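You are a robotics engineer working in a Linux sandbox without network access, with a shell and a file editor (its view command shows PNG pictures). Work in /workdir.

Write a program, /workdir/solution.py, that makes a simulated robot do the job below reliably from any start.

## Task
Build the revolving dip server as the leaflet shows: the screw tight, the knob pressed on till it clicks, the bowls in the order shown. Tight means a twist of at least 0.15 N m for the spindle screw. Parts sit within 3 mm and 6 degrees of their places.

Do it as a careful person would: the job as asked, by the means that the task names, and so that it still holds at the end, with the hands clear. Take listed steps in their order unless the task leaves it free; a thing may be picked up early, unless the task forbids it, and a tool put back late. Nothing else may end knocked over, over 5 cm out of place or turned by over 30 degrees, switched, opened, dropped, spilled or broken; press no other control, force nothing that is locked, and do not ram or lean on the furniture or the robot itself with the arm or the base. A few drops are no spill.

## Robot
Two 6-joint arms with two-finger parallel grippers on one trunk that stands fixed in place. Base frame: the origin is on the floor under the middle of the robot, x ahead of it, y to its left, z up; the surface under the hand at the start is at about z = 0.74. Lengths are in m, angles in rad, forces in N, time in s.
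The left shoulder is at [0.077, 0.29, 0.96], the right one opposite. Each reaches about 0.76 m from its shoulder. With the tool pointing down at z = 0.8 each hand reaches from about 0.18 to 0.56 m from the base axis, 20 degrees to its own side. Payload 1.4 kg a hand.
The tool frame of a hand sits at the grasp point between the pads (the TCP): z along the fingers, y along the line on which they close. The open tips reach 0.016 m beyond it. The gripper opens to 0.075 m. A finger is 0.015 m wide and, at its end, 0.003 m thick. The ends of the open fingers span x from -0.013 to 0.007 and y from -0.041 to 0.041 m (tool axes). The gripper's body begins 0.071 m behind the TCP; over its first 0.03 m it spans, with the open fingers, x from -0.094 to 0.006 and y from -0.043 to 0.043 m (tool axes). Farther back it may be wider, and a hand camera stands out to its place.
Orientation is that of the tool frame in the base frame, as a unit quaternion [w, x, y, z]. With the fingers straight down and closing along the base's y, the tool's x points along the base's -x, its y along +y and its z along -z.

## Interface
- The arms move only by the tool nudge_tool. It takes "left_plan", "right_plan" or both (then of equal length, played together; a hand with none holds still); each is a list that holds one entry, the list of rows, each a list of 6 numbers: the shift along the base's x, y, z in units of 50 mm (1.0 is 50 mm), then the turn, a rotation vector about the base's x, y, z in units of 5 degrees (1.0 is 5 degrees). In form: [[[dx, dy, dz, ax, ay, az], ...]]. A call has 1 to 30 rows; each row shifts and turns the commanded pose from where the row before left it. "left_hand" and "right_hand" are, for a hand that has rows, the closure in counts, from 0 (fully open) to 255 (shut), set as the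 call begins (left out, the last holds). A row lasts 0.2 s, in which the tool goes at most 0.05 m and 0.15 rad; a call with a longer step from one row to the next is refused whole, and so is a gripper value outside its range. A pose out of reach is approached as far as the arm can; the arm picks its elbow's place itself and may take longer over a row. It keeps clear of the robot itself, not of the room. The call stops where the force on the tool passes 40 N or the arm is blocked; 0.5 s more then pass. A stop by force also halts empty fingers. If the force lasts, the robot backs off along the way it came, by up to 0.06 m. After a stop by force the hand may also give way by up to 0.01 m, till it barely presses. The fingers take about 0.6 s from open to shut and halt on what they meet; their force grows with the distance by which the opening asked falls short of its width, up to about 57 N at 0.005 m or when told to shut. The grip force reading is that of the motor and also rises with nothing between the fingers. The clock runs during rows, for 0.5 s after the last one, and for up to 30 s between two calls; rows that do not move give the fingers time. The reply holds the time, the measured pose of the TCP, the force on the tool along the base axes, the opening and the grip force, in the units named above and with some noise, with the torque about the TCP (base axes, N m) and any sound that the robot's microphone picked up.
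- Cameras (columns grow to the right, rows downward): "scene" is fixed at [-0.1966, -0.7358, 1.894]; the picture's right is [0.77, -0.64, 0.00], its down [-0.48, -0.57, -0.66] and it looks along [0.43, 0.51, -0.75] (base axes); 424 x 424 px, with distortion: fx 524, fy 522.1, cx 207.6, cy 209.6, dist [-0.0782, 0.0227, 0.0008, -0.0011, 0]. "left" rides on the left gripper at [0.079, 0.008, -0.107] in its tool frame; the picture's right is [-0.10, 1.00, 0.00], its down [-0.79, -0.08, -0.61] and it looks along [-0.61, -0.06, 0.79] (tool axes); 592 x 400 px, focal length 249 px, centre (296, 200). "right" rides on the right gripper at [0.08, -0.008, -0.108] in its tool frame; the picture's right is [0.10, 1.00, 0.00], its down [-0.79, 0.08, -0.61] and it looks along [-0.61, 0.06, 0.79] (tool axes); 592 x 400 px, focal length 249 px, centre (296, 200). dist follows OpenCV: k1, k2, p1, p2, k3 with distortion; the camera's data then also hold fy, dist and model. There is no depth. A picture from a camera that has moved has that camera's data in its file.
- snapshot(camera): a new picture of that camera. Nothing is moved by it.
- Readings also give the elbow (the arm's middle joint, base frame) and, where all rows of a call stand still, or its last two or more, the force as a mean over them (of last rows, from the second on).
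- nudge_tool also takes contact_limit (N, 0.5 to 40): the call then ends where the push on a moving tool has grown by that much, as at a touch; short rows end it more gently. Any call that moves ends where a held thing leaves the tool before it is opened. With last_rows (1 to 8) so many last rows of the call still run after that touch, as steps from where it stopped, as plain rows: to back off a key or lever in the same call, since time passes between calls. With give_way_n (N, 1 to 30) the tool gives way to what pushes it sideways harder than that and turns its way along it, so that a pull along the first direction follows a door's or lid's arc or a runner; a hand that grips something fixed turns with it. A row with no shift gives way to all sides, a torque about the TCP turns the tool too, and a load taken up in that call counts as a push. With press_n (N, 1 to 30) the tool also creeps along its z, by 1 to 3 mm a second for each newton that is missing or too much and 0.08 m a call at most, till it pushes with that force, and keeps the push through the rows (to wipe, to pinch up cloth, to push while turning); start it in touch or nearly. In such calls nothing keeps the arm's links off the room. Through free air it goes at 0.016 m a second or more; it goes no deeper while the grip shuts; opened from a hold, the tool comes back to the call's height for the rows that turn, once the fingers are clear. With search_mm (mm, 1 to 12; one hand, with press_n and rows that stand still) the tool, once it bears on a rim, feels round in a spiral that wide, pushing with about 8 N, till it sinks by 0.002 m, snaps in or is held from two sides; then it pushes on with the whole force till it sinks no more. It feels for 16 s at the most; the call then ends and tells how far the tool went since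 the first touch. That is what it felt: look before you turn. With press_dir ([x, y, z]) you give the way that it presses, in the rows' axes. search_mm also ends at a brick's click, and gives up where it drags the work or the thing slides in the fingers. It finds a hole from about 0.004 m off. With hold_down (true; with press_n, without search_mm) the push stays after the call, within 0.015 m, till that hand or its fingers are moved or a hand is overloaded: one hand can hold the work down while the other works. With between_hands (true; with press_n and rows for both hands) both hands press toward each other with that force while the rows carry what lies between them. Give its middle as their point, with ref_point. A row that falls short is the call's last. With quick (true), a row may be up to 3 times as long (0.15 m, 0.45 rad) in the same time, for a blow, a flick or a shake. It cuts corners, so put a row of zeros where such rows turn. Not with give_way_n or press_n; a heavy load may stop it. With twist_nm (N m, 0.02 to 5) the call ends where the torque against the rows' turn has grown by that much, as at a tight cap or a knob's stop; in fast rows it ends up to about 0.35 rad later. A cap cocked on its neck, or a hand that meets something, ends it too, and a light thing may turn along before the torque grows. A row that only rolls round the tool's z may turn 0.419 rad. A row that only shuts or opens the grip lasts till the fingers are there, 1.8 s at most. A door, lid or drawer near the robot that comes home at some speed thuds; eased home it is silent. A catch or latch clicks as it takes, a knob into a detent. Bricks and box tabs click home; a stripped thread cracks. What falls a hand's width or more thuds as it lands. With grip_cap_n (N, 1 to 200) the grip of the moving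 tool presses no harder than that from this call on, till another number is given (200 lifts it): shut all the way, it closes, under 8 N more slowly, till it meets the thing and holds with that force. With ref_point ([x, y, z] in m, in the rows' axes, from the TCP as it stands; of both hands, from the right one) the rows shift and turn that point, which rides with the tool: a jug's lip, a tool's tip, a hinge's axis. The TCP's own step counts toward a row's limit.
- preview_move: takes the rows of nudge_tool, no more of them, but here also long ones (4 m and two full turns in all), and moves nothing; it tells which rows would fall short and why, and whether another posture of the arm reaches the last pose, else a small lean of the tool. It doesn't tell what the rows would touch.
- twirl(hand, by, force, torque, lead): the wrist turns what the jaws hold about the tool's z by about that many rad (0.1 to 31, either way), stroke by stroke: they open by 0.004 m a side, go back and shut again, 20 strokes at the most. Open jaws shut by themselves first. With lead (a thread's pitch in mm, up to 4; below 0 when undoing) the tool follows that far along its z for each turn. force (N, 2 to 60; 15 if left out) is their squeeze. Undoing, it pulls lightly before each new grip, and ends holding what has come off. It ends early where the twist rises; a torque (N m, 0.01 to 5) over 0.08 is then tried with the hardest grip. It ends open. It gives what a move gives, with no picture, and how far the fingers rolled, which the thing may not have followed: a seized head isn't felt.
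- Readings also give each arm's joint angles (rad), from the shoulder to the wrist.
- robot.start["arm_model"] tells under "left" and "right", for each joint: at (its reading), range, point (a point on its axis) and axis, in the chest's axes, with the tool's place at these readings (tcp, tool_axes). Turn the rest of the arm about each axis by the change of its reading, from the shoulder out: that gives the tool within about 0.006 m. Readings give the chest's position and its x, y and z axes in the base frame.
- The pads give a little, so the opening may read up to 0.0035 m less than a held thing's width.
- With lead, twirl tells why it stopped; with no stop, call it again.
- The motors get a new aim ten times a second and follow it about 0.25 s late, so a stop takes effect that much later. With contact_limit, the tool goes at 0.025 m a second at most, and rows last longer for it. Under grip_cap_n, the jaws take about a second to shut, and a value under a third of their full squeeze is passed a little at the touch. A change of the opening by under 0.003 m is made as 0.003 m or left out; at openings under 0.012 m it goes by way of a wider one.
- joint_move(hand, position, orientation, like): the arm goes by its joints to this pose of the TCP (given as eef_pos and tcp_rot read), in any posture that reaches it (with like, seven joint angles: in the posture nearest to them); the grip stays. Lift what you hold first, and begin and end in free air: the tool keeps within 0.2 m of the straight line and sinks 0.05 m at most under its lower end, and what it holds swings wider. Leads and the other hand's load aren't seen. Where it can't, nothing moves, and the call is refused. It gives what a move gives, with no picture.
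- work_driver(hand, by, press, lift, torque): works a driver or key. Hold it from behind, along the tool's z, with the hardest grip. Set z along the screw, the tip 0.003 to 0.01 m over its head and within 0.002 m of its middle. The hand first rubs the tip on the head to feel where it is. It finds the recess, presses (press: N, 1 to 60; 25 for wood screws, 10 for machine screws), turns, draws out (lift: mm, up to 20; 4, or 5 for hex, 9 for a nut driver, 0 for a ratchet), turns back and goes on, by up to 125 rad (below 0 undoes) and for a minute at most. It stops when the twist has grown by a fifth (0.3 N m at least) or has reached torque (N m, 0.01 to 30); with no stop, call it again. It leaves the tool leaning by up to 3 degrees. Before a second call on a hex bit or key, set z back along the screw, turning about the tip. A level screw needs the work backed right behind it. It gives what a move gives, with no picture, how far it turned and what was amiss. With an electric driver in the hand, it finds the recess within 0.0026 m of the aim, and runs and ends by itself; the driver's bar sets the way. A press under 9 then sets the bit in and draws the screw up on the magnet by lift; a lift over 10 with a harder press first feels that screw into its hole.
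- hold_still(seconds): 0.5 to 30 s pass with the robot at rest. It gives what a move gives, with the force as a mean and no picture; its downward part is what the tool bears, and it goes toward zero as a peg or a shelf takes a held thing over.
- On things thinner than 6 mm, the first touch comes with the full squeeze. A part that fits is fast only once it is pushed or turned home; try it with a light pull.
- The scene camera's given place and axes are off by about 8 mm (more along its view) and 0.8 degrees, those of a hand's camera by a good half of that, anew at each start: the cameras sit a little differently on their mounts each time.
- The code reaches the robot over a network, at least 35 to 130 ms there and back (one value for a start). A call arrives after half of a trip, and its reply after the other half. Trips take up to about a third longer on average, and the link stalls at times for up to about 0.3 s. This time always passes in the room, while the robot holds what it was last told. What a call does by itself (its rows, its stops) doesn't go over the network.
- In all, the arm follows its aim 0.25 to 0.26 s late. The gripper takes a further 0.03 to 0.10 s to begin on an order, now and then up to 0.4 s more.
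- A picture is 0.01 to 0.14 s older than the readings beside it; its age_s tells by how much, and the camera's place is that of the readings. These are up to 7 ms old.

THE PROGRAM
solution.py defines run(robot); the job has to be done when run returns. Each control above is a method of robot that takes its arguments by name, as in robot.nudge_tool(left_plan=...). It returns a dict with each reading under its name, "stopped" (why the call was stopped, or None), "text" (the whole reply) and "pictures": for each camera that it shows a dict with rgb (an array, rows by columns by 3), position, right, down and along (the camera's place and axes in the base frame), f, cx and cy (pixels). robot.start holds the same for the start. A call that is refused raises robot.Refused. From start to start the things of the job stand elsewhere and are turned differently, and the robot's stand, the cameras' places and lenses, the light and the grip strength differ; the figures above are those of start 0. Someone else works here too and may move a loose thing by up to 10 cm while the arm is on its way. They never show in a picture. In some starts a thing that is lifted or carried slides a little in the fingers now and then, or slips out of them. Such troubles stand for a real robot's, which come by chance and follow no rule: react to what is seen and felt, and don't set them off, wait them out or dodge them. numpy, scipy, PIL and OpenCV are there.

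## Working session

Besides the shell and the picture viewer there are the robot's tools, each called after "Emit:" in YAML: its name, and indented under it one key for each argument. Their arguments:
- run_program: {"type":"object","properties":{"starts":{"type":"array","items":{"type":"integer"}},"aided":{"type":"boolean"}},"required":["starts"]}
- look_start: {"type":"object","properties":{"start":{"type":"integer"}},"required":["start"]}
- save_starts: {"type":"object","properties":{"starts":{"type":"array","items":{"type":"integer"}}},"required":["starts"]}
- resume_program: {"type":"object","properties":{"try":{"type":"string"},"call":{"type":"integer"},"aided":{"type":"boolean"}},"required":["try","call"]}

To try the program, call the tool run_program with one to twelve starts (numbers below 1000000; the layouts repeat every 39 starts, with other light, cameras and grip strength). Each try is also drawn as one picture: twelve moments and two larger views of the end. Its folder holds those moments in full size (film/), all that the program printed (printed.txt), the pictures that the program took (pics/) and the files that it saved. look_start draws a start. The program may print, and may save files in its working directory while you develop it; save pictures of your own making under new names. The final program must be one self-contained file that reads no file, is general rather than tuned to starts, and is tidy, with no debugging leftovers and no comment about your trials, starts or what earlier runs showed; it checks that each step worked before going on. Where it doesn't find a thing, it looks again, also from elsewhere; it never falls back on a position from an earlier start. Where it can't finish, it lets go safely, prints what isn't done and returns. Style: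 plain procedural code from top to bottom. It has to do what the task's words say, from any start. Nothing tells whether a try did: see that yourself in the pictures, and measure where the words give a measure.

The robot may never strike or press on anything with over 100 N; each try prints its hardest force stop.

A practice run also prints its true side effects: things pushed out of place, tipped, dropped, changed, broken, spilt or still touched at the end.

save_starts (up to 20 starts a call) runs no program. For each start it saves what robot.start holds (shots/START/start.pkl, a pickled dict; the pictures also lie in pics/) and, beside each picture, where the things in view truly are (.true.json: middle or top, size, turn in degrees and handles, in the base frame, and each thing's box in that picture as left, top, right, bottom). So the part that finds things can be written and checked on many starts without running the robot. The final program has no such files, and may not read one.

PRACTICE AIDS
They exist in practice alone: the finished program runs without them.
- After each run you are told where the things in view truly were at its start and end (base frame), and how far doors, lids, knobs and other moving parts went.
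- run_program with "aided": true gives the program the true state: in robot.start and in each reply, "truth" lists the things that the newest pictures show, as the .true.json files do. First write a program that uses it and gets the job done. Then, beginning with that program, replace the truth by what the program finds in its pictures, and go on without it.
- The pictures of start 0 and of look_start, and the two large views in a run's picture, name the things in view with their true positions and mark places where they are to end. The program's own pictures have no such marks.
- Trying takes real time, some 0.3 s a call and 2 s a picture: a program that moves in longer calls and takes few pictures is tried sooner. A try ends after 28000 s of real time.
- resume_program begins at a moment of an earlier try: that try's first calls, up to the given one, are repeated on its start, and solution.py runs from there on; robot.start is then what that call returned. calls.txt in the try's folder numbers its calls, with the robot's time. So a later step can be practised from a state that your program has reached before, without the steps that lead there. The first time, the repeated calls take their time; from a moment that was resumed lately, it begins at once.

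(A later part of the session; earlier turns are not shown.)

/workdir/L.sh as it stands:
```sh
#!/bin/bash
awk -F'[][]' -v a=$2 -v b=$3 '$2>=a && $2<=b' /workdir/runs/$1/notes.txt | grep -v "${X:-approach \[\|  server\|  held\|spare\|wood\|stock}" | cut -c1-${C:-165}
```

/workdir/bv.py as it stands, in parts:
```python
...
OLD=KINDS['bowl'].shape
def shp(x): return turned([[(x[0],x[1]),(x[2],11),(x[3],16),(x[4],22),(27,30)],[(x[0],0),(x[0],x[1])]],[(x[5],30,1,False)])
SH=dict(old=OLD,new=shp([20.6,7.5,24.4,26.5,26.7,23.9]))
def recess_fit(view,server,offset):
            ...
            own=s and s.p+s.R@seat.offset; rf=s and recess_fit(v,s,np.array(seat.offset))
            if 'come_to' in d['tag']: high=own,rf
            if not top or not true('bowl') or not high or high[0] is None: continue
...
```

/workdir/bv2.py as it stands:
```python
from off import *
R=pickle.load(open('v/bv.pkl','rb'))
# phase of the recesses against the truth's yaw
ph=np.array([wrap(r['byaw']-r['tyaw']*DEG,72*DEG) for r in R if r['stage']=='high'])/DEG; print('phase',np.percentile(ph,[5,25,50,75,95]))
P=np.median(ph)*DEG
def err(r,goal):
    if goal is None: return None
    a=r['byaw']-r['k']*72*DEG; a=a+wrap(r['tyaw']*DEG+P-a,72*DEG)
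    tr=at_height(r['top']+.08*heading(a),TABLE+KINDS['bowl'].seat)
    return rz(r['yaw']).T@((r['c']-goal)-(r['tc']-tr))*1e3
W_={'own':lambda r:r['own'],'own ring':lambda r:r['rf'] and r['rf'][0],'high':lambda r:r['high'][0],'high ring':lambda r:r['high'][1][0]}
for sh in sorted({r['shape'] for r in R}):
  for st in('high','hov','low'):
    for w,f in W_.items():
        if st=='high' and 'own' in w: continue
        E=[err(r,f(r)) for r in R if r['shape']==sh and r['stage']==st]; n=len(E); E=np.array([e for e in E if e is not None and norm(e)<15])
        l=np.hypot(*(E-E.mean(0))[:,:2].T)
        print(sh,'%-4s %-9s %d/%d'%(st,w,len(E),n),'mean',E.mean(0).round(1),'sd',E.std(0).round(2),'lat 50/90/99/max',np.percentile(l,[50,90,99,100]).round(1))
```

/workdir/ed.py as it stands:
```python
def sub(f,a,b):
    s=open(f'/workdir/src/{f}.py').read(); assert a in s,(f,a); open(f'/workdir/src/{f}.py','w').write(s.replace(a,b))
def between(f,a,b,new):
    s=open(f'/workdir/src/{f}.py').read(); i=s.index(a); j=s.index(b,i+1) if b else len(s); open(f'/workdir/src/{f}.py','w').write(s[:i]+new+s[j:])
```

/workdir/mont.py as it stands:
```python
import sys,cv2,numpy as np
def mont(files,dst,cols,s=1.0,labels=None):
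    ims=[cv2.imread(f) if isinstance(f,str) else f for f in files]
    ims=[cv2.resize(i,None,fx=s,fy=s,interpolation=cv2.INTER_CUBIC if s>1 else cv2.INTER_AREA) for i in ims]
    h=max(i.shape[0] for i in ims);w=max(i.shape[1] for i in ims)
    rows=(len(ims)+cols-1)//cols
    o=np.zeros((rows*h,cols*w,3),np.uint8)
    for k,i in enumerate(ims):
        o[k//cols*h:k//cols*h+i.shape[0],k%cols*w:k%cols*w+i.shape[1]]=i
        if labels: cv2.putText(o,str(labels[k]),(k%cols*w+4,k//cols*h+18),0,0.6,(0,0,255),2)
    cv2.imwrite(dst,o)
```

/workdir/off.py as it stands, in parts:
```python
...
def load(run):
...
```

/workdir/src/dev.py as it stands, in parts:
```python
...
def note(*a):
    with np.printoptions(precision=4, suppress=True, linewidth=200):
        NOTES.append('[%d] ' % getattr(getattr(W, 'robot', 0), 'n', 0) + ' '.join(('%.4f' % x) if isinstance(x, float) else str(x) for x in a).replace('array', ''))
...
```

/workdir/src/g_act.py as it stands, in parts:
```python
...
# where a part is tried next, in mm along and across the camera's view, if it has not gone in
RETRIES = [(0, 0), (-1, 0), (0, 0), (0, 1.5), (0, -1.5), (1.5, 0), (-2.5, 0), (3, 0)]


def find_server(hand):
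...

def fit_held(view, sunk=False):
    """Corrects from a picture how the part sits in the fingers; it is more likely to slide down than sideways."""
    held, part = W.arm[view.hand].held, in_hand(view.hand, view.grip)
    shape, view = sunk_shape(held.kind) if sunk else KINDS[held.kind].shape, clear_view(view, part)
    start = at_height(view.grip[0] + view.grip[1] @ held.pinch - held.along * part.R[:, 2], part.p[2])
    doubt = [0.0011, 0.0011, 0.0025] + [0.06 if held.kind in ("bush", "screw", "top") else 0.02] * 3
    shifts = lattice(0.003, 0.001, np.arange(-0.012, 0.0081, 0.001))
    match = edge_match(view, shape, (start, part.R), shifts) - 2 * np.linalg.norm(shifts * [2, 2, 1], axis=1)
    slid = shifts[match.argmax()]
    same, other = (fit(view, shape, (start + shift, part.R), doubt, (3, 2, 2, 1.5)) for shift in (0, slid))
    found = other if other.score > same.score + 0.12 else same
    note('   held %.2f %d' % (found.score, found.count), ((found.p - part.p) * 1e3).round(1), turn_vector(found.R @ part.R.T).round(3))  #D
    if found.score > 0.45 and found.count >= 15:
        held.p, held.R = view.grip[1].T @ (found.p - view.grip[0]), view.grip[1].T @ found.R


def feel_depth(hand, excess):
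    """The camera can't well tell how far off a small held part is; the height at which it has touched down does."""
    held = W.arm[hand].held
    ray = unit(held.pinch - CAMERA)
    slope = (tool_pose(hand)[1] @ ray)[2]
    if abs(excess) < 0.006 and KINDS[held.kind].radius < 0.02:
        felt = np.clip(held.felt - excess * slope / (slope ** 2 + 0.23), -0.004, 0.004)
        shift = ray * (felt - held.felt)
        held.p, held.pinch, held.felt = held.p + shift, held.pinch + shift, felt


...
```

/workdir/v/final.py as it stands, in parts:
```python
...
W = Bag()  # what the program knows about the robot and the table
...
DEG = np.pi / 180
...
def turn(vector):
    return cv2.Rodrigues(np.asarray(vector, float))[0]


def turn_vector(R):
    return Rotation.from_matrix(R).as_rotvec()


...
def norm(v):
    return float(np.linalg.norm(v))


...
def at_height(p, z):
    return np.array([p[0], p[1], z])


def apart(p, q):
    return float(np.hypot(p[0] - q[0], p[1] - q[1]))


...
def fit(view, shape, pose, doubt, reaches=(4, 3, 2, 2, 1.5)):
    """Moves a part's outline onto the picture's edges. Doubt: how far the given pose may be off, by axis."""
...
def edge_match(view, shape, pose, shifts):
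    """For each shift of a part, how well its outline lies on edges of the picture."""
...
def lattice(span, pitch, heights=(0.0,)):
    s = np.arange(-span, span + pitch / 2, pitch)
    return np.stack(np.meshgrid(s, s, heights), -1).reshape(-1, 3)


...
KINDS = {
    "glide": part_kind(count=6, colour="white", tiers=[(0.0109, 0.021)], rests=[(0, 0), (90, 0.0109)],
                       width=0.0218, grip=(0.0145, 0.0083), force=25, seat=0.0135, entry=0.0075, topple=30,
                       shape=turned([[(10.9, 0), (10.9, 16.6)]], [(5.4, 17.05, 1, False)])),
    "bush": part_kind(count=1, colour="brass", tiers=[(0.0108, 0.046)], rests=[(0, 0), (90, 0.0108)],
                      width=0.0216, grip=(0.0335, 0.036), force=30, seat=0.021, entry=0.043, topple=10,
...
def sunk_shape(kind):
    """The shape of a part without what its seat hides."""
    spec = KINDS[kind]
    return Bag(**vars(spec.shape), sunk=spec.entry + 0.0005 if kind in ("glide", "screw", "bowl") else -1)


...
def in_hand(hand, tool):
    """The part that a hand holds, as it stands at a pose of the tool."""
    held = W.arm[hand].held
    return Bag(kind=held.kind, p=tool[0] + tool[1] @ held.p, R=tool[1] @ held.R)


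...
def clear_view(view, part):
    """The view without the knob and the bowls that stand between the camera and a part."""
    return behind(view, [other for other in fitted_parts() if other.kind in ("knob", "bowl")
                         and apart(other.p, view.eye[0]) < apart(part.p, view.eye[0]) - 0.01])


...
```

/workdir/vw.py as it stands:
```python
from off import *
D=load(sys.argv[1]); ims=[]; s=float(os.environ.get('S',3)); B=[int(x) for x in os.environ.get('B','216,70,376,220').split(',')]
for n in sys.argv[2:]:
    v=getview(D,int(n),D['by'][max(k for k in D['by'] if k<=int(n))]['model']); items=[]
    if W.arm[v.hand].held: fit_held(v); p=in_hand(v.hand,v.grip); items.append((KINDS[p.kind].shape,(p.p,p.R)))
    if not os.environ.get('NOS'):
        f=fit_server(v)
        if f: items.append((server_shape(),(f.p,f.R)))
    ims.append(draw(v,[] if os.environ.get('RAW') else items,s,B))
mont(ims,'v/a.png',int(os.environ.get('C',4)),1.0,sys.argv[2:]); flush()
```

```bash
cd /workdir && python3 - <<'E'
from ed import *
between('g_act','def fit_held(','def feel_depth(','''def fit_held(view, sunk=False):
    """Corrects from a picture how the part sits in the fingers. It may have slid down, or swung between them."""
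    held, part = W.arm[view.hand].held, in_hand(view.hand, view.grip)
    shape, view = sunk_shape(held.kind) if sunk else KINDS[held.kind].shape, clear_view(view, part)
    pinch = view.grip[0] + view.grip[1] @ held.pinch
    start = at_height(pinch - held.along * part.R[:, 2], part.p[2])
    doubt = [0.0011, 0.0011, 0.0025] + [0.06 if held.kind in ("bush", "screw", "top") else 0.02] * 3
    found, shifts = fit(view, shape, (start, part.R), doubt, (3, 2, 2, 1.5)), lattice(0.003, 0.001, SLIDES)
    for angles in [[0]] + [SWINGS] * (held.kind in ("top", "bowl") and found.score < 0.7):
        poses = [(pinch + R @ (start - pinch), R @ part.R) for R in (turn(a * view.grip[1][:, 1]) for a in angles)]
        match = np.array([edge_match(view, shape, pose, shifts) for pose in poses])
        i, j = np.unravel_index((match - 2 * np.linalg.norm(shifts * [2, 2, 1], axis=1)).argmax(), match.shape)
        other = fit(view, shape, (poses[i][0] + shifts[j], poses[i][1]), doubt, (3, 2, 2, 1.5))
        found = other if other.score > found.score + 0.12 else found
    note('   held %.2f %d' % (found.score, found.count), ((found.p - part.p) * 1e3).round(1), turn_vector(found.R @ part.R.T).round(3))  #D
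    if found.score > 0.45 and found.count >= 15:
        held.p, held.R = view.grip[1].T @ (found.p - view.grip[0]), view.grip[1].T @ found.R


''')
sub('g_act','''(-2.5, 0), (3, 0)]
''','''(-2.5, 0), (3, 0)]
SLIDES, SWINGS = np.arange(-12, 9) / 1000, np.arange(-14, 14.1, 0.7) * DEG  # how a part may move in the fingers
''')
E
time python3 hv5.py h_new '026*' '034*' '039*'; python3 - <<'E'
import pickle,numpy as np
A,B=[pickle.load(open('/workdir/v/h_%s.pkl'%k,'rb')) for k in('old','new')]
B={r[:2]:r for r in B}
for a in A:
    b=B.get(a[:2])
    if b and (abs(a[5]-b[5])>1 or b[2] in('top','bowl') and (b[3]<.5 or abs(b[4]-b[5])>2)): print(a[:3],'true',a[4],'old %.2f %.1f new %.2f %.1f'%(a[3],a[5],b[3],b[5]),((b[7]-a[7])*1e3).round(1))
E
```

```text
glide 545 score [0.32 0.63 0.83] tilt err 50/90/98/max [ 0.5  0.9  2.5 79.8] >3: 6 t 0.01
bush 90 score [0.66 0.76 0.88] tilt err 50/90/98/max [0.8 2.2 3.  3.6] >3: 2 t 0.01
top 60 score [0.4 0.7 0.8] tilt err 50/90/98/max [0.3 0.5 1.9 2.7] >3: 0 t 0.20
washer 97 score [0.61 0.65 0.78] tilt err 50/90/98/max [0.6 1.8 2.2 2.9] >3: 0 t 0.01
screw 125 score [0.   0.   0.83] tilt err 50/90/98/max [0.7 1.8 3.9 8.8] >3: 5 t 0.01
knob 32 score [0.67 0.73 0.85] tilt err 50/90/98/max [0.7 1.8 2.4 3. ] >3: 0 t 0.01
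bowl 446 score [0.47 0.61 0.77] tilt err 50/90/98/max [0.6 1.  1.5 5.6] >3: 1 t 0.10
('26_start15', 393, 'top') true 2 old 0.25 6.8 new 0.79 2.3 [1.7 0.8 0.1]
('26_start15', 399, 'top') true 4 old 0.27 0.2 new 0.72 4.6 [ 1.6 -0.6 -0.1]
('26_start15', 903, 'bowl') true 1 old 0.47 1.4 new 0.47 1.4 [0. 0. 0.]
('34_start1010', 860, 'bowl') true 0 old 0.48 1.5 new 0.48 1.5 [0. 0. 0.]
('34_start1010', 863, 'bowl') true 1 old 0.48 0.4 new 0.48 0.4 [0. 0. 0.]
('34_start1010', 867, 'bowl') true 1 old 0.49 1.2 new 0.49 1.2 [0. 0. 0.]
('39_start1041', 412, 'top') true 2 old 0.35 5.7 new 0.87 2.2 [ 1.7 -0.  -2.6]
('39_start1041', 419, 'top') true 3 old 0.35 0.3 new 0.81 3.5 [ 1.5 -0.6 -2.7]
('39_start1041', 424, 'top') true 3 old 0.29 0.3 new 0.79 3.6 [ 1.2 -0.9 -2.8]
('39_start1043', 389, 'top') true 2 old 0.44 5.7 new 0.80 2.3 [ 2.   0.4 -0.7]
('39_start1043', 396, 'top') true 3 old 0.42 0.1 new 0.82 3.5 [ 2.  -1.1  0.3]
('39_start1043', 1083, 'bowl') true 6 old 0.49 2.8 new 0.89 8.3 [-1.5  0.   2.1]
('39_start1043', 1168, 'bowl') true 14 old 0.43 2.3 new 0.57 12.2 [-2.8 -1.5  0.4]
('39_start1043', 1172, 'bowl') true 12 old 0.42 0.2 new 0.84 12.4 [-3.2 -2.3  0.6]
('39_start1043', 1177, 'bowl') true 12 old 0.38 0.3 new 0.83 12.7 [-3.7 -1.7  0.6]
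('39_start1043', 1180, 'bowl') true 12 old 0.35 0.1 new 0.86 12.6 [-3.5 -2.1  0.7]
('39_start1043', 1184, 'bowl') true 11 old 0.41 0.2 new 0.88 11.2 [-3.1 -2.3  0.5]
('39_start1048', 754, 'bowl') true 0 old 0.59 0.3 new 0.79 5.6 [-2.5  0.5  2.3]
('39_start76', 371, 'top') true 3 old 0.42 5.7 new 0.42 5.7 [0. 0. 0.]
('39_start76', 377, 'top') true 2 old 0.40 0.2 new 0.40 0.2 [0. 0. 0.]
('39_start76', 383, 'top') true 2 old 0.40 0.1 new 0.40 0.1 [0. 0. 0.]
real	1m25.018s
user	1m27.137s
sys	0m3.009s
```

```bash
cd /workdir && S=2.4 B=0,0,592,280 C=1 NOS=1 python3 vw.py 039_start76 371 && cp v/a.png v/b.png;  X=zzz ./L.sh 039_start1048 750 762; S=5 B=220,110,365,225 C=2 NOS=1 python3 vw.py 039_start1048 751 754; python3 -c "
from mont import mont; import cv2
mont([cv2.imread('v/b.png'),cv2.imread('v/a.png')],'v/c.png',1,1,['',''])"
```

```text
[0]    held 0.42 141 [ 0.7  0.3 -1.2] [ 0.006 -0.02  -0.002]
[750]    held 0.67 64 [ 0.3  0.3 -0.5] [ 0.013 -0.005  0.   ]
[750]    server 0.69 139 [ 0.4  0.1 -0.1] [ 0.002 -0.001  0.005]
[750]    hover bowl err [ 8.8  1.8 -1. ] tilt 0 1 z [0.793, 0.823] believed [-0.6 -1.1 10.6] true [ 0.4 -0.9 11.5]
[752]    lowered right [503.1  -7.9 808.8] F [-1.8, -2.1, 0.3] w 0.0510 gf 16.0000
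[754]    held 0.59 37 [-1.  -0.4  0.5] [-0.01   0.003  0.   ]
[754]    server 0.71 136 [-0.4  0.1 -0.3] [ 0.002 -0.004 -0.003]
[754]    lowered bowl err [ 8.7  2.1 -0.2] tilt 0 0 z [0.781, 0.811] believed [-1.2 -0.8 -0.8] true [-0.4 -0.7 -0.5]
[759]    server 0.74 112 [-0.8 -0.5  1. ] [-0.001  0.008 -0.004]
[759]    sits 0.72 72 1.00 [ 0.4 -0.1 -0.7] [ 0.003 -0.004 -0.001]
[759]    released bowl err [ 8.7  2.1 -0.2] tilt 0 0 z [0.781, 0.811]
[759] ===== 14 bowl t=1192 mem 375 cpu 83
[759] move bowl right 4.1 [ 0.566 -0.475  0.749] [-0. 20. 30. 20.  0.] None
[762]    approach [ 2.   1.4 -0.3]
[0]    held 0.67 64 [ 0.3  0.3 -0.5] [ 0.013 -0.005  0.   ]
[0]    held 0.62 56 [-2.7 -1.5  0.7] [-0.001 -0.001 -0.   ]
```

View /workdir/v/c.png

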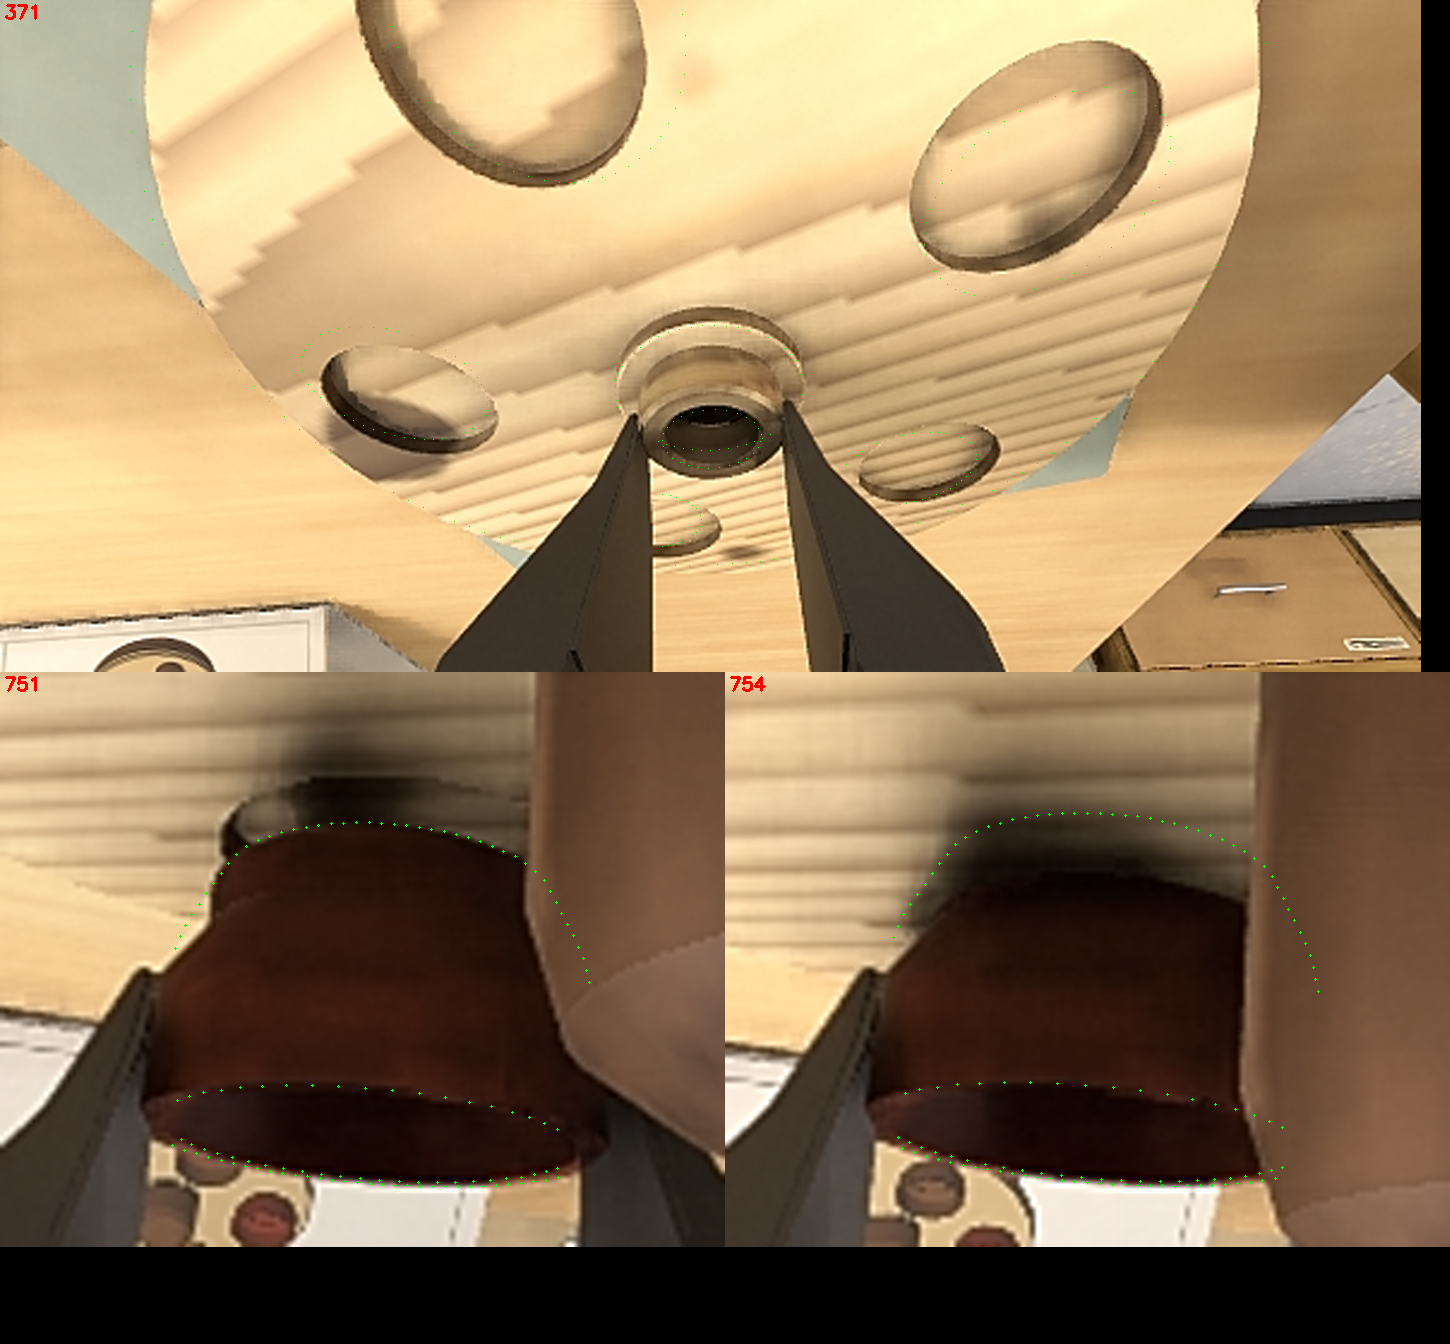

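```bash
cd /workdir && python3 - <<'E'
from ed import *
between('g_act','def fit_held(','def feel_depth(','''def fit_held(view, sunk=False):
    """Corrects from a picture how the part sits in the fingers. It may have slid down, or swung between them."""
    held, part = W.arm[view.hand].held, in_hand(view.hand, view.grip)
    shape, view = sunk_shape(held.kind) if sunk else KINDS[held.kind].shape, clear_view(view, part)
    pinch = view.grip[0] + view.grip[1] @ held.pinch
    start = at_height(pinch - held.along * part.R[:, 2], part.p[2])
    doubt = [0.0011, 0.0011, 0.0025] + [0.06 if held.kind in ("bush", "screw", "top") else 0.02] * 3
    found = fit(view, shape, (start, part.R), doubt, (3, 2, 2, 1.5))
    searches = [([np.eye(3)], lattice(0.003, 0.001, np.arange(-12, 9) / 1000))]
    if held.kind in ("top", "bowl") and found.score < 0.7:
        turns = [turn(swing * DEG * view.grip[1][:, 1]) @ turn(spin * DEG * part.R[:, 2])
                 for swing in range(-14, 15) for spin in (range(-10, 11, 2) if held.kind == "top" else [0])]
        searches.append((turns, lattice(0.0015, 0.0015, np.arange(-6, 5, 1.5) / 1000)))
    for turns, shifts in searches:
        poses = [(pinch + R @ (start - pinch), R @ part.R) for R in turns]
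        match = np.array([edge_match(view, shape, pose, shifts) for pose in poses])
        i, j = np.unravel_index((match - 2 * np.linalg.norm(shifts * [2, 2, 1], axis=1)).argmax(), match.shape)
        other = fit(view, shape, (poses[i][0] + shifts[j], poses[i][1]), doubt, (3, 2, 2, 1.5))
        found = other if other.score > found.score + 0.12 else found
    note('   held %.2f %d' % (found.score, found.count), ((found.p - part.p) * 1e3).round(1), turn_vector(found.R @ part.R.T).round(3))  #D
    if found.score > 0.45 and found.count >= 15:
        held.p, held.R = view.grip[1].T @ (found.p - view.grip[0]), view.grip[1].T @ found.R


''')
sub('g_act','''SLIDES, SWINGS = np.arange(-12, 9) / 1000, np.arange(-14, 14.1, 0.7) * DEG  # how a part may move in the fingers
''','')
s=open('bv.py').read()
s=s.replace("SH=dict(old=OLD,new=shp([20.6,7.5,24.4,26.5,26.7,23.9]))","SH=dict(old=OLD)")
s=s.replace("high=own,rf","high=own,rf,(held.p,held.R)")
s=s.replace("c=c,tc=","c=c,ch=v.grip[0]+v.grip[1]@(high[2][0]+.015*high[2][1][:,2]),tc=")
open('bv.py','w').write(s)
s=open('bv2.py').read()
s=s.replace("'high ring':lambda r:r['high'][1][0]}","'mean':lambda r:(r['own']+r['high'][0])/2 if r['own'] is not None and apart(r['own'],r['high'][0])<.0025 else r['high'][0],'highheld':lambda r:r['high'][0]+r['c']-r['ch'],'highhalf':lambda r:r['high'][0]+(r['c']-r['ch'])/2}").replace("'own ring':lambda r:r['rf'] and r['rf'][0],","")
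open('bv2.py','w').write(s)
E
cat > cmp5.py <<'E'
import pickle,numpy as np
A,B=[pickle.load(open('/workdir/v/h_%s.pkl'%k,'rb')) for k in('old','new')]
B={r[:2]:r for r in B}
for a in A:
    b=B.get(a[:2])
    if b and (abs(a[5]-b[5])>1 or b[2] in('top','bowl') and (b[3]<.47 or abs(b[4]-b[5])>2) or b[2]=='top' and b[3]<.7): print(a[:3],'true',a[4],'old %.2f %.1f new %.2f %.1f'%(a[3],a[5],b[3],b[5]),((b[7]-a[7])*1e3).round(1),'%.1fs'%b[6])
E
(python3 hv5.py h_new '026*' '034*' '039*' | grep "top\|bowl"; python3 cmp5.py) > v/o1.txt & python3 bv.py '029*' '030*' '034*' '039*'; python3 bv2.py; wait; cat v/o1.txt
```

```text
508
phase [-18.4273 -18.0993 -17.7873 -17.4583 -17.2116]
old high high      131/131 mean [-0.4 -0.   0.6] sd [0.88 0.61 0.67] lat 50/90/99/max [0.8 1.7 2.6 2.6]
old high mean      131/131 mean [-0.4 -0.   0.6] sd [0.88 0.61 0.67] lat 50/90/99/max [0.8 1.7 2.6 2.6]
old high highheld  131/131 mean [-0.4 -0.   0.6] sd [0.88 0.61 0.67] lat 50/90/99/max [0.8 1.7 2.6 2.6]
old high highhalf  131/131 mean [-0.4 -0.   0.6] sd [0.88 0.61 0.67] lat 50/90/99/max [0.8 1.7 2.6 2.6]
old hov  own       233/236 mean [-0.3 -0.2  0.6] sd [1.28 0.85 0.88] lat 50/90/99/max [1.2 2.3 3.7 6.1]
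old hov  high      236/236 mean [-0.5  0.1  0.7] sd [1.14 0.78 0.75] lat 50/90/99/max [1.  2.3 3.5 3.9]
old hov  mean      236/236 mean [-0.5  0.   0.6] sd [1.11 0.77 0.77] lat 50/90/99/max [1.1 2.2 3.4 3.6]
old hov  highheld  236/236 mean [-0.   0.1  0.6] sd [1.52 0.88 0.69] lat 50/90/99/max [1.1 2.4 5.3 5.9]
old hov  highhalf  236/236 mean [-0.3  0.1  0.6] sd [1.29 0.81 0.7 ] lat 50/90/99/max [1.  2.2 4.2 4.6]
old low  own       133/141 mean [ 0.6 -0.5  0.2] sd [1.54 1.23 0.93] lat 50/90/99/max [1.2 3.  6.5 9.2]
old low  high      141/141 mean [0.7 0.1 0. ] sd [1.28 0.96 0.71] lat 50/90/99/max [1.2 2.4 4.1 4.7]
old low  mean      141/141 mean [ 0.6 -0.1  0.1] sd [1.22 0.89 0.71] lat 50/90/99/max [1.1 2.3 4.1 4.8]
old low  highheld  141/141 mean [0.5 0.1 0.2] sd [1.35 0.89 0.62] lat 50/90/99/max [1.1 2.1 5.3 5.7]
old low  highhalf  141/141 mean [0.6 0.1 0.1] sd [1.23 0.9  0.57] lat 50/90/99/max [1.1 2.2 4.7 5.1]
top 60 score [0.69 0.75 0.81] tilt err 50/90/98/max [0.3 0.5 0.6 0.7] >3: 0 t 0.11
bowl 446 score [0.48 0.61 0.77] tilt err 50/90/98/max [0.6 1.  1.4 5.6] >3: 1 t 0.02
('26_start15', 393, 'top') true 2 old 0.25 6.8 new 0.79 2.3 [1.7 0.8 0.1] 0.9s
('26_start15', 399, 'top') true 4 old 0.27 0.2 new 0.72 4.6 [ 1.6 -0.6 -0.1] 0.0s
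('26_start15', 405, 'top') true 0 old 0.68 0.5 new 0.69 0.5 [0. 0. 0.] 0.9s
('39_start1041', 412, 'top') true 2 old 0.35 5.7 new 0.87 2.2 [ 1.7 -0.  -2.6] 0.8s
('39_start1041', 419, 'top') true 3 old 0.35 0.3 new 0.81 3.5 [ 1.5 -0.6 -2.7] 0.0s
('39_start1041', 424, 'top') true 3 old 0.29 0.3 new 0.79 3.6 [ 1.2 -0.9 -2.8] 0.0s
('39_start1043', 389, 'top') true 2 old 0.44 5.7 new 0.80 2.3 [ 2.   0.4 -0.7] 0.8s
('39_start1043', 396, 'top') true 3 old 0.42 0.1 new 0.82 3.5 [ 2.  -1.1  0.3] 0.1s
('39_start1043', 1083, 'bowl') true 6 old 0.49 2.8 new 0.85 7.0 [-1.4  0.3  1.6] 0.0s
('39_start1043', 1168, 'bowl') true 14 old 0.43 2.3 new 0.59 12.7 [-3.  -1.4  0.6] 0.1s
('39_start1043', 1172, 'bowl') true 12 old 0.42 0.2 new 0.87 12.5 [-3.2 -2.3  0.6] 0.0s
('39_start1043', 1177, 'bowl') true 12 old 0.38 0.3 new 0.83 12.7 [-3.7 -1.7  0.6] 0.0s
('39_start1043', 1180, 'bowl') true 12 old 0.35 0.1 new 0.86 12.6 [-3.5 -2.1  0.7] 0.0s
('39_start1043', 1184, 'bowl') true 11 old 0.41 0.2 new 0.88 11.2 [-3.1 -2.3  0.5] 0.0s
('39_start1048', 754, 'bowl') true 0 old 0.59 0.3 new 0.89 5.6 [-1.   0.7  2.1] 0.0s
('39_start76', 371, 'top') true 3 old 0.42 5.7 new 0.82 3.3 [ 0.5  0.3 -0.4] 0.8s
('39_start76', 377, 'top') true 2 old 0.40 0.2 new 0.80 2.3 [ 0.6 -0.2 -0. ] 0.0s
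('39_start76', 383, 'top') true 2 old 0.40 0.1 new 0.78 2.3 [ 0.3 -0.  -0.4] 0.0s
```

```bash
cd /workdir && wc -l src/*.py && cat src/g_act.py
```

```text
   182 src/a_arm.py
   244 src/b_move.py
   181 src/c_see.py
   186 src/d_cal.py
    69 src/dev.py
    43 src/dev0.py
    35 src/dev1.py
   337 src/e_find.py
   283 src/f_plan.py
   296 src/g_act.py
   344 src/h_job.py
    34 src/kin.py
     1 src/state22.py
    13 src/x1.py
    56 src/x2.py
    66 src/x3.py
    85 src/x4.py
    13 src/x5.py
    24 src/x6.py
     1 src/xf.py
    56 src/xlib.py
     9 src/xr.py
    13 src/xr2.py
  2571 total


# ---------------------------------------------------------------- taking a part and putting it in

# where a part is tried next, in mm along and across the camera's view, if it has not gone in
RETRIES = [(0, 0), (-1, 0), (0, 0), (0, 1.5), (0, -1.5), (1.5, 0), (-2.5, 0), (3, 0)]


def find_server(hand):
    """Looks for the server from above, over a wide span; False if it isn't seen."""
    for distance, veer in ((0.28, 0), (0.36, 40), (0.36, -40), (0.24, 0)):
        view = overlook(hand, W.base + 0.03 * UP, distance, veer * DEG)
        found = view and fit_server(view)
        score = found.score if found else 0.4
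        if view and (score > 0.7 or fit_server(view, 0.12, 180, score + 0.1) or found):
            return True
    return False


def forget(part):
    W.loose = [other for other in W.loose if other is not part]


def refind(view, part):
    """A closer fit of a loose part, or None if it isn't there."""
    if part.kind == "top":
        found = fit_top(view, (part.p, part.R), 0.012)
        return found and Bag(kind="top", **vars(found))
    found = max(guesses(view, part.kind, middle_of(part), 0.012, True),
                key=lambda f: f.merit + 0.003 * f.count + 0.1 * alike(f, part, 0.02))
    note('   refind %.2f %d' % (found.merit, found.count), ((middle_of(found) - middle_of(part)) * 1e3).round(1), np.degrees(lean_of(found.R)).round())  #D
    if found.merit < 0.41 or found.count < 13:
        return None
    return flipped(found) if part.kind != "screw" and lies(found) and found.R[:, 2] @ part.R[:, 2] < 0 else found


def find_ball(part):
    """Looks closely at one end of a lying glide, if a hand can, and turns its axis so that it points to the ball."""
    weigh_obstacles(part)
    point, axis = middle_of(part) + 0.035 * UP, lean_of(part.R)[1]
    yaws = axis + np.array([-30, 0, 30, 150, 180, 210]) * DEG
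    ways = sorted((stance_cost(hand, point, 0.022, yaw, tilt) + 12 * np.sin(yaw - axis) ** 2, hand, yaw, tilt)
                  for hand, yaw, tilt in product(SIDE, yaws, (25 * DEG, 35 * DEG)))
    for cost, hand, yaw, tilt in ways[:3]:
        R = attitude(yaw, tilt)
        if cost > 40:
            return
        open_jaws(hand, 0.03)
        view = travel(hand, point - R @ pad(R), R) and approach(hand, point - R @ pad(R), R, 0.01) and look(hand)
        found = view and refind(view, part)
        if not (found and lies(found)):
            continue
        facing = unit(view.eye[0] - middle_of(found)) @ found.R[:, 2]
        found = flipped(found) if facing < 0 else found
        face = found.p + np.vstack([circle(r, 0.0166, 24) for r in (0.002, 0.004, 0.006, 0.007)]) @ found.R.T
        contrast = sample(hues(view)[2], project(view, face)).std()
        note('   ball %.2f %.3f' % (facing, contrast))  #D
        if abs(facing) > 0.55 and not 0.08 < contrast < 0.12:
            found = found if contrast > 0.1 else flipped(found)
            part.p, part.R, part.ball_seen = found.p, found.R, True
            return


def fit_held(view, sunk=False):
    """Corrects from a picture how the part sits in the fingers. It may have slid down, or swung between them."""
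    held, part = W.arm[view.hand].held, in_hand(view.hand, view.grip)
    shape, view = sunk_shape(held.kind) if sunk else KINDS[held.kind].shape, clear_view(view, part)
    pinch = view.grip[0] + view.grip[1] @ held.pinch
    start = at_height(pinch - held.along * part.R[:, 2], part.p[2])
    doubt = [0.0011, 0.0011, 0.0025] + [0.06 if held.kind in ("bush", "screw", "top") else 0.02] * 3
    found = fit(view, shape, (start, part.R), doubt, (3, 2, 2, 1.5))
    searches = [([np.eye(3)], lattice(0.003, 0.001, np.arange(-12, 9) / 1000))]
    if held.kind in ("top", "bowl") and found.score < 0.7:
        turns = [turn(swing * DEG * view.grip[1][:, 1]) @ turn(spin * DEG * part.R[:, 2])
                 for swing in range(-14, 15) for spin in (range(-10, 11, 2) if held.kind == "top" else [0])]
        searches.append((turns, lattice(0.0015, 0.0015, np.arange(-6, 5, 1.5) / 1000)))
    for turns, shifts in searches:
        poses = [(pinch + R @ (start - pinch), R @ part.R) for R in turns]
        match = np.array([edge_match(view, shape, pose, shifts) for pose in poses])
        i, j = np.unravel_index((match - 2 * np.linalg.norm(shifts * [2, 2, 1], axis=1)).argmax(), match.shape)
        other = fit(view, shape, (poses[i][0] + shifts[j], poses[i][1]), doubt, (3, 2, 2, 1.5))
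        found = other if other.score > found.score + 0.12 else found
    note('   held %.2f %d' % (found.score, found.count), ((found.p - part.p) * 1e3).round(1), turn_vector(found.R @ part.R.T).round(3))  #D
    if found.score > 0.45 and found.count >= 15:
        held.p, held.R = view.grip[1].T @ (found.p - view.grip[0]), view.grip[1].T @ found.R


def feel_depth(hand, excess):
    """The camera can't well tell how far off a small held part is; the height at which it has touched down does."""
    held = W.arm[hand].held
    ray = unit(held.pinch - CAMERA)
    slope = (tool_pose(hand)[1] @ ray)[2]
    if abs(excess) < 0.006 and KINDS[held.kind].radius < 0.02:
        felt = np.clip(held.felt - excess * slope / (slope ** 2 + 0.23), -0.004, 0.004)
        shift = ray * (felt - held.felt)
        held.p, held.pinch, held.felt = held.p + shift, held.pinch + shift, felt


def open_jaws(hand, width):
    W.arm[hand].held = None
    send(hand, still(2), width + PLAY)


def shut_jaws(hand, width, force, spare=0.0):
    """Closes the fingers; True if they stop on something of this width, or wider by no more than spare."""
    for _ in range(2):
        if send(hand, still(3), 0, grip_cap_n=force):
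            break
    return -0.005 < opening(hand) - width < 0.003 + spare


def descend(hand, p, R, clearance):
    """Brings the tool exactly over a pose, then straight down to it; False if it didn't get there."""
    if approach(hand, p + clearance * UP, R, 0.0012):
        lower(hand, tool_pose(hand)[0][2] - p[2])
    return norm(tool_pose(hand)[0] - p) < 0.006


def take(move):
    """Grips the part of a move; False if it wasn't as expected, and what is known of it has been corrected."""
    hand, grasp, part, R = move.hand, move.grasp, Bag(**vars(move.grasp.part)), move.take
    spec, point, gap = KINDS[part.kind], grasp_point(part, grasp), grasp.width + grasp.spare
    clearance = relief_of(part).max() - point[2] + 0.01
    hover = point - R @ pad(R) + (clearance + 0.012) * UP
    open_jaws(hand, gap)
    if not (travel(hand, hover + 0.02 * UP, R) and approach(hand, hover, R, 0.01)):
        W.barred.append((hand, point, R))
        return False
    found = refind(look(hand), part)
    truth('refind', part.kind, found)  #D
    if found is None:
        W.barred.append((hand, point, R))
        W.empty.append(middle_of(part))
        W.stale = True
        return False
    move.loose.p, move.loose.R = found.p, found.R
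    swing = wrap(lean_of(found.R)[1] - lean_of(part.R)[1]) if lies(part) else 0.0
    if lies(found) != lies(part) or abs(swing) > 12 * DEG or apart(grasp_point(found, grasp), point) > 0.012:
        move.loose.ball_seen &= alike(found, part, 0.02)
        return False
    point, R = grasp_point(found, grasp), rz(swing) @ R
    taken = descend(hand, point - R @ pad(R), R, clearance) and shut_jaws(hand, grasp.width, spec.force, grasp.spare)
    st(hand, 'shut')  #D
    if not taken:
        note('NOT TAKEN', ((tool_pose(hand)[0] + tool_pose(hand)[1] @ pad(R) - point) * 1e3).round(1), opening(hand))  #D
        W.barred.append((hand, point, R))
        open_jaws(hand, gap)
        rise(hand, 0.03)
        return False
    p, R = tool_pose(hand)
    pinch, axes = R.T @ (point - p) * [1, 0, 1], R.T @ found.R
    note('   grasp', ((R.T @ (point - p) - pad(R)) * 1e3).round(1))  #D
    for _ in range(2):
        axes = turn(np.cross(axes[:, 2], unit(axes[:, 2] * ([0, 1, 0] if grasp.ends else [1, 0, 1])))) @ axes
    forget(move.loose)
    W.bare |= (relief_of(move.loose) > 0) & (part.kind not in ("washer", "screw"))
    W.arm[hand].held = Bag(kind=part.kind, loose=move.loose, p=pinch - grasp.along * axes[:, 2], R=axes, pinch=pinch,
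                           along=grasp.along, width=gap, gripped=opening(hand), felt=0.0,
                           hull=spec.hull - 0.012 * UP * (part.kind == "top"),
                           origin=(Bag(kind=part.kind, p=found.p, R=found.R), attitude(*angles_of(R))))
    return True


def let_go(hand):
    """Opens the fingers, and lifts them clear of the part."""
    spec = KINDS[W.arm[hand].held.kind]
    open_jaws(hand, W.arm[hand].held.width)
    rise(hand, spec.height - spec.grip[0] + 0.018)


def put_down(hand, goal, R):
    """Sets the held part on a free spot, where it counts as loose again."""
    held, ground = W.arm[hand].held, float(cell(W.ground, middle_of(goal)))
    body = (held.p + KINDS[held.kind].hull @ held.R.T) @ R.T
    p = at_height(goal.p - R @ held.p, ground - body[:, 2].min() - 0.001)
    if not (travel(hand, p + 0.04 * UP, R) and descend(hand, p, R, 0.012)):
        lower(hand, tool_pose(hand)[0][2] - p[2])
    part = in_hand(hand, tool_pose(hand))
    let_go(hand)
    held.loose.p, held.loose.R = at_height(part.p, goal.p[2]), goal.R
    W.loose.append(held.loose)


def set_aside(hand):
    """Stands the held part on the free spot that is easiest to reach, or else puts it back where it came from."""
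    held, tilt = W.arm[hand].held, angles_of(upright(hand, 0))[1]
    weigh_obstacles()
    ways = [(stance_cost(hand, spot + held.along * UP, held.width, yaw, tilt), yaw, tuple(spot))
            for spot in free_spots(Bag(kind=held.kind, R=np.eye(3))) for yaw in YAWS if held.kind != "top"]
    cost, yaw, spot = min(ways, default=(np.inf, 0, None))
    if cost < 25:
        put_down(hand, Bag(kind=held.kind, p=np.array(spot), R=np.eye(3)), attitude(yaw, tilt))
    else:
        put_down(hand, *held.origin)


def upright(hand, yaw):
    """The attitude at a yaw in which the held part stands upright."""
    axis = W.arm[hand].held.R[:, 2]
    return attitude(yaw, np.clip(np.arctan2(-axis[0], -axis[2]), TILTS[0] - TILT_STEP, TILTS[-1] + TILT_STEP))


def sight_seat(hand, seat, sunk=False):
    """Looks from where the hand is; the seat's place, or None if the server isn't seen."""
    view, held = look(hand), W.arm[hand].held
    if held:
        fit_held(view, sunk)
    server = None if held and held.kind == "top" else fit_server(view) or fit_server(view, 0.02, 15)
    return server and Bag(p=server.p + server.R @ seat.offset)


def come_to_seat(hand, seat, R):
    """Takes the hand close over a seat; the seat's place as seen from there, or None."""
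    spec = KINDS[seat.kind]
    for _ in range(3):
        p = place_of(seat) + (spec.entry + spec.grip[0] + 0.025) * UP - R @ pad(R)
        seen = travel(hand, p + 0.015 * UP, R) and approach(hand, p, R, 0.005) and sight_seat(hand, seat)
        if seen or not find_server(hand):
            return seen
    return None


def insert(hand, seat, yaw, goal):
    """Lowers the held part into its seat, trying round about if it is held up; False if it never went in."""
    spec, held, tilt = KINDS[seat.kind], W.arm[hand].held, angles_of(upright(hand, yaw))[1]
    # a part that touches down slides away from the camera, by so many mm
    drift = 1.2 if seat.kind in ("washer", "bowl") else np.sin(tilt)
    for along, across in RETRIES:
        offset = rz(yaw) @ [(along - drift) / 1000, across / 1000, spec.entry + 0.006]
        for _ in range(4):
            R = upright(hand, yaw)
            if angles_of(R)[1] > max(tilt + 8 * DEG, 40 * DEG):
                return False  # it has turned so far in the fingers that the camera would come down on the server
            approach(hand, goal + offset - R @ held.p, R, 0.001)
            seen = sight_seat(hand, seat)
            goal, part = seen.p if seen else goal, in_hand(hand, tool_pose(hand))
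            truth('hover', seat.kind, part, goal)  #D
            if apart(part.p, goal + offset) < 0.0013 and part.R[2, 2] > np.cos(3 * DEG):
                break
        if apart(part.p, goal + offset) > 0.005:
            return False
        lower(hand, part.p[2] - goal[2] + 0.003)
        st(hand, 'lowered')  #D
        seen = sight_seat(hand, seat, True)
        goal = seen.p if seen else goal
        truth('lowered', seat.kind, in_hand(hand, tool_pose(hand)), goal)  #D
        part = in_hand(hand, tool_pose(hand))
        height = part.p[2] - goal[2]
        if seat.kind in ("bush", "top") and 0.006 < height < spec.entry - 0.009 and apart(part.p, goal) < 0.005:
            lower(hand, height)  # it binds while it is held, and slides the rest of the way once it is let go
            return True
        home = height < np.clip(0.76 * spec.entry, 0.0045, 0.0072)
        feel_depth(hand, height - (0.0005 if home else spec.entry))
        leeway = {"washer": 0.0022, "bowl": 0.003 if height > 0.0025 else 0.005}.get(seat.kind, 0.005)
        if home and apart(in_hand(hand, tool_pose(hand)).p, goal) < leeway:
            return True
        rise(hand, spec.entry + 0.008 - height)
        if seat.kind == "screw" and apart(part.p, goal + offset) > 0.004:
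            return False  # it has been levered round in the fingers and has to be taken anew
    return False


def sits(view, seat):
    """Whether a picture shows a part home in its seat."""
    if seat.kind == "top":
        server = fit_server(view, 0.012, 36)
        return bool(server) and abs(server.p[2] - TABLE) < 0.006 and server.R[2, 2] > np.cos(3 * DEG)
    part = Bag(kind=seat.kind, p=place_of(seat), R=np.eye(3))
    server = fit_server(behind(view, [part])) or fit_server(behind(view, [part]), 0.02, 15)
    if not server:
        return False
    p, view = server.p + server.R @ seat.offset, clear_view(view, part)
    found = fit(view, sunk_shape(seat.kind), (p, server.R), [0.001, 0.001, 0.002, 0.03, 0.03, 0.03], (3, 2, 1.5))
    colour = colour_match(view, seat.kind, (found.p, found.R))[0]
    note('   sits %.2f %d %.2f' % (found.score, found.count, colour), ((found.p - p) * 1e3).round(1), turn_vector(found.R @ server.R.T).round(3))  #D
    sharp = found.score > 0.82 and found.count >= 24
    there = sharp or found.score > 0.5 and (colour > 0.25 or seat.kind in ("screw", "knob"))
    slant, lift = (3 * DEG, 0.0025) if seat.kind == "bowl" else (5 * DEG, 0.004)
    straight = found.R[:, 2] @ server.R[:, 2] > np.cos(slant)
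    return there and straight and apart(found.p, p) < 0.003 and -0.004 < found.p[2] - p[2] < lift


def check_seats(hand, seats):
    """Looks at the server from above, if need be from several sides, and notes which of some seats have their parts."""
    doubtful = seats
    W.fitted += [seat for seat in seats if seat not in W.fitted]
    for distance, veer in ((0.24, 0), (0.2, 60), (0.2, -60)):
        view = overlook(hand, W.base + 0.03 * UP, distance, veer * DEG)
        doubtful = [seat for seat in doubtful if not (view and sits(view, seat))]
        if not doubtful:
            return
        if veer == 0 and not (view and fit_server(view)):
            find_server(hand)
    note('EMPTY', [(seat.kind, np.round(seat.offset, 3)) for seat in doubtful])  #D
    W.fitted = [seat for seat in W.fitted if seat not in doubtful]
    W.stale = True
```

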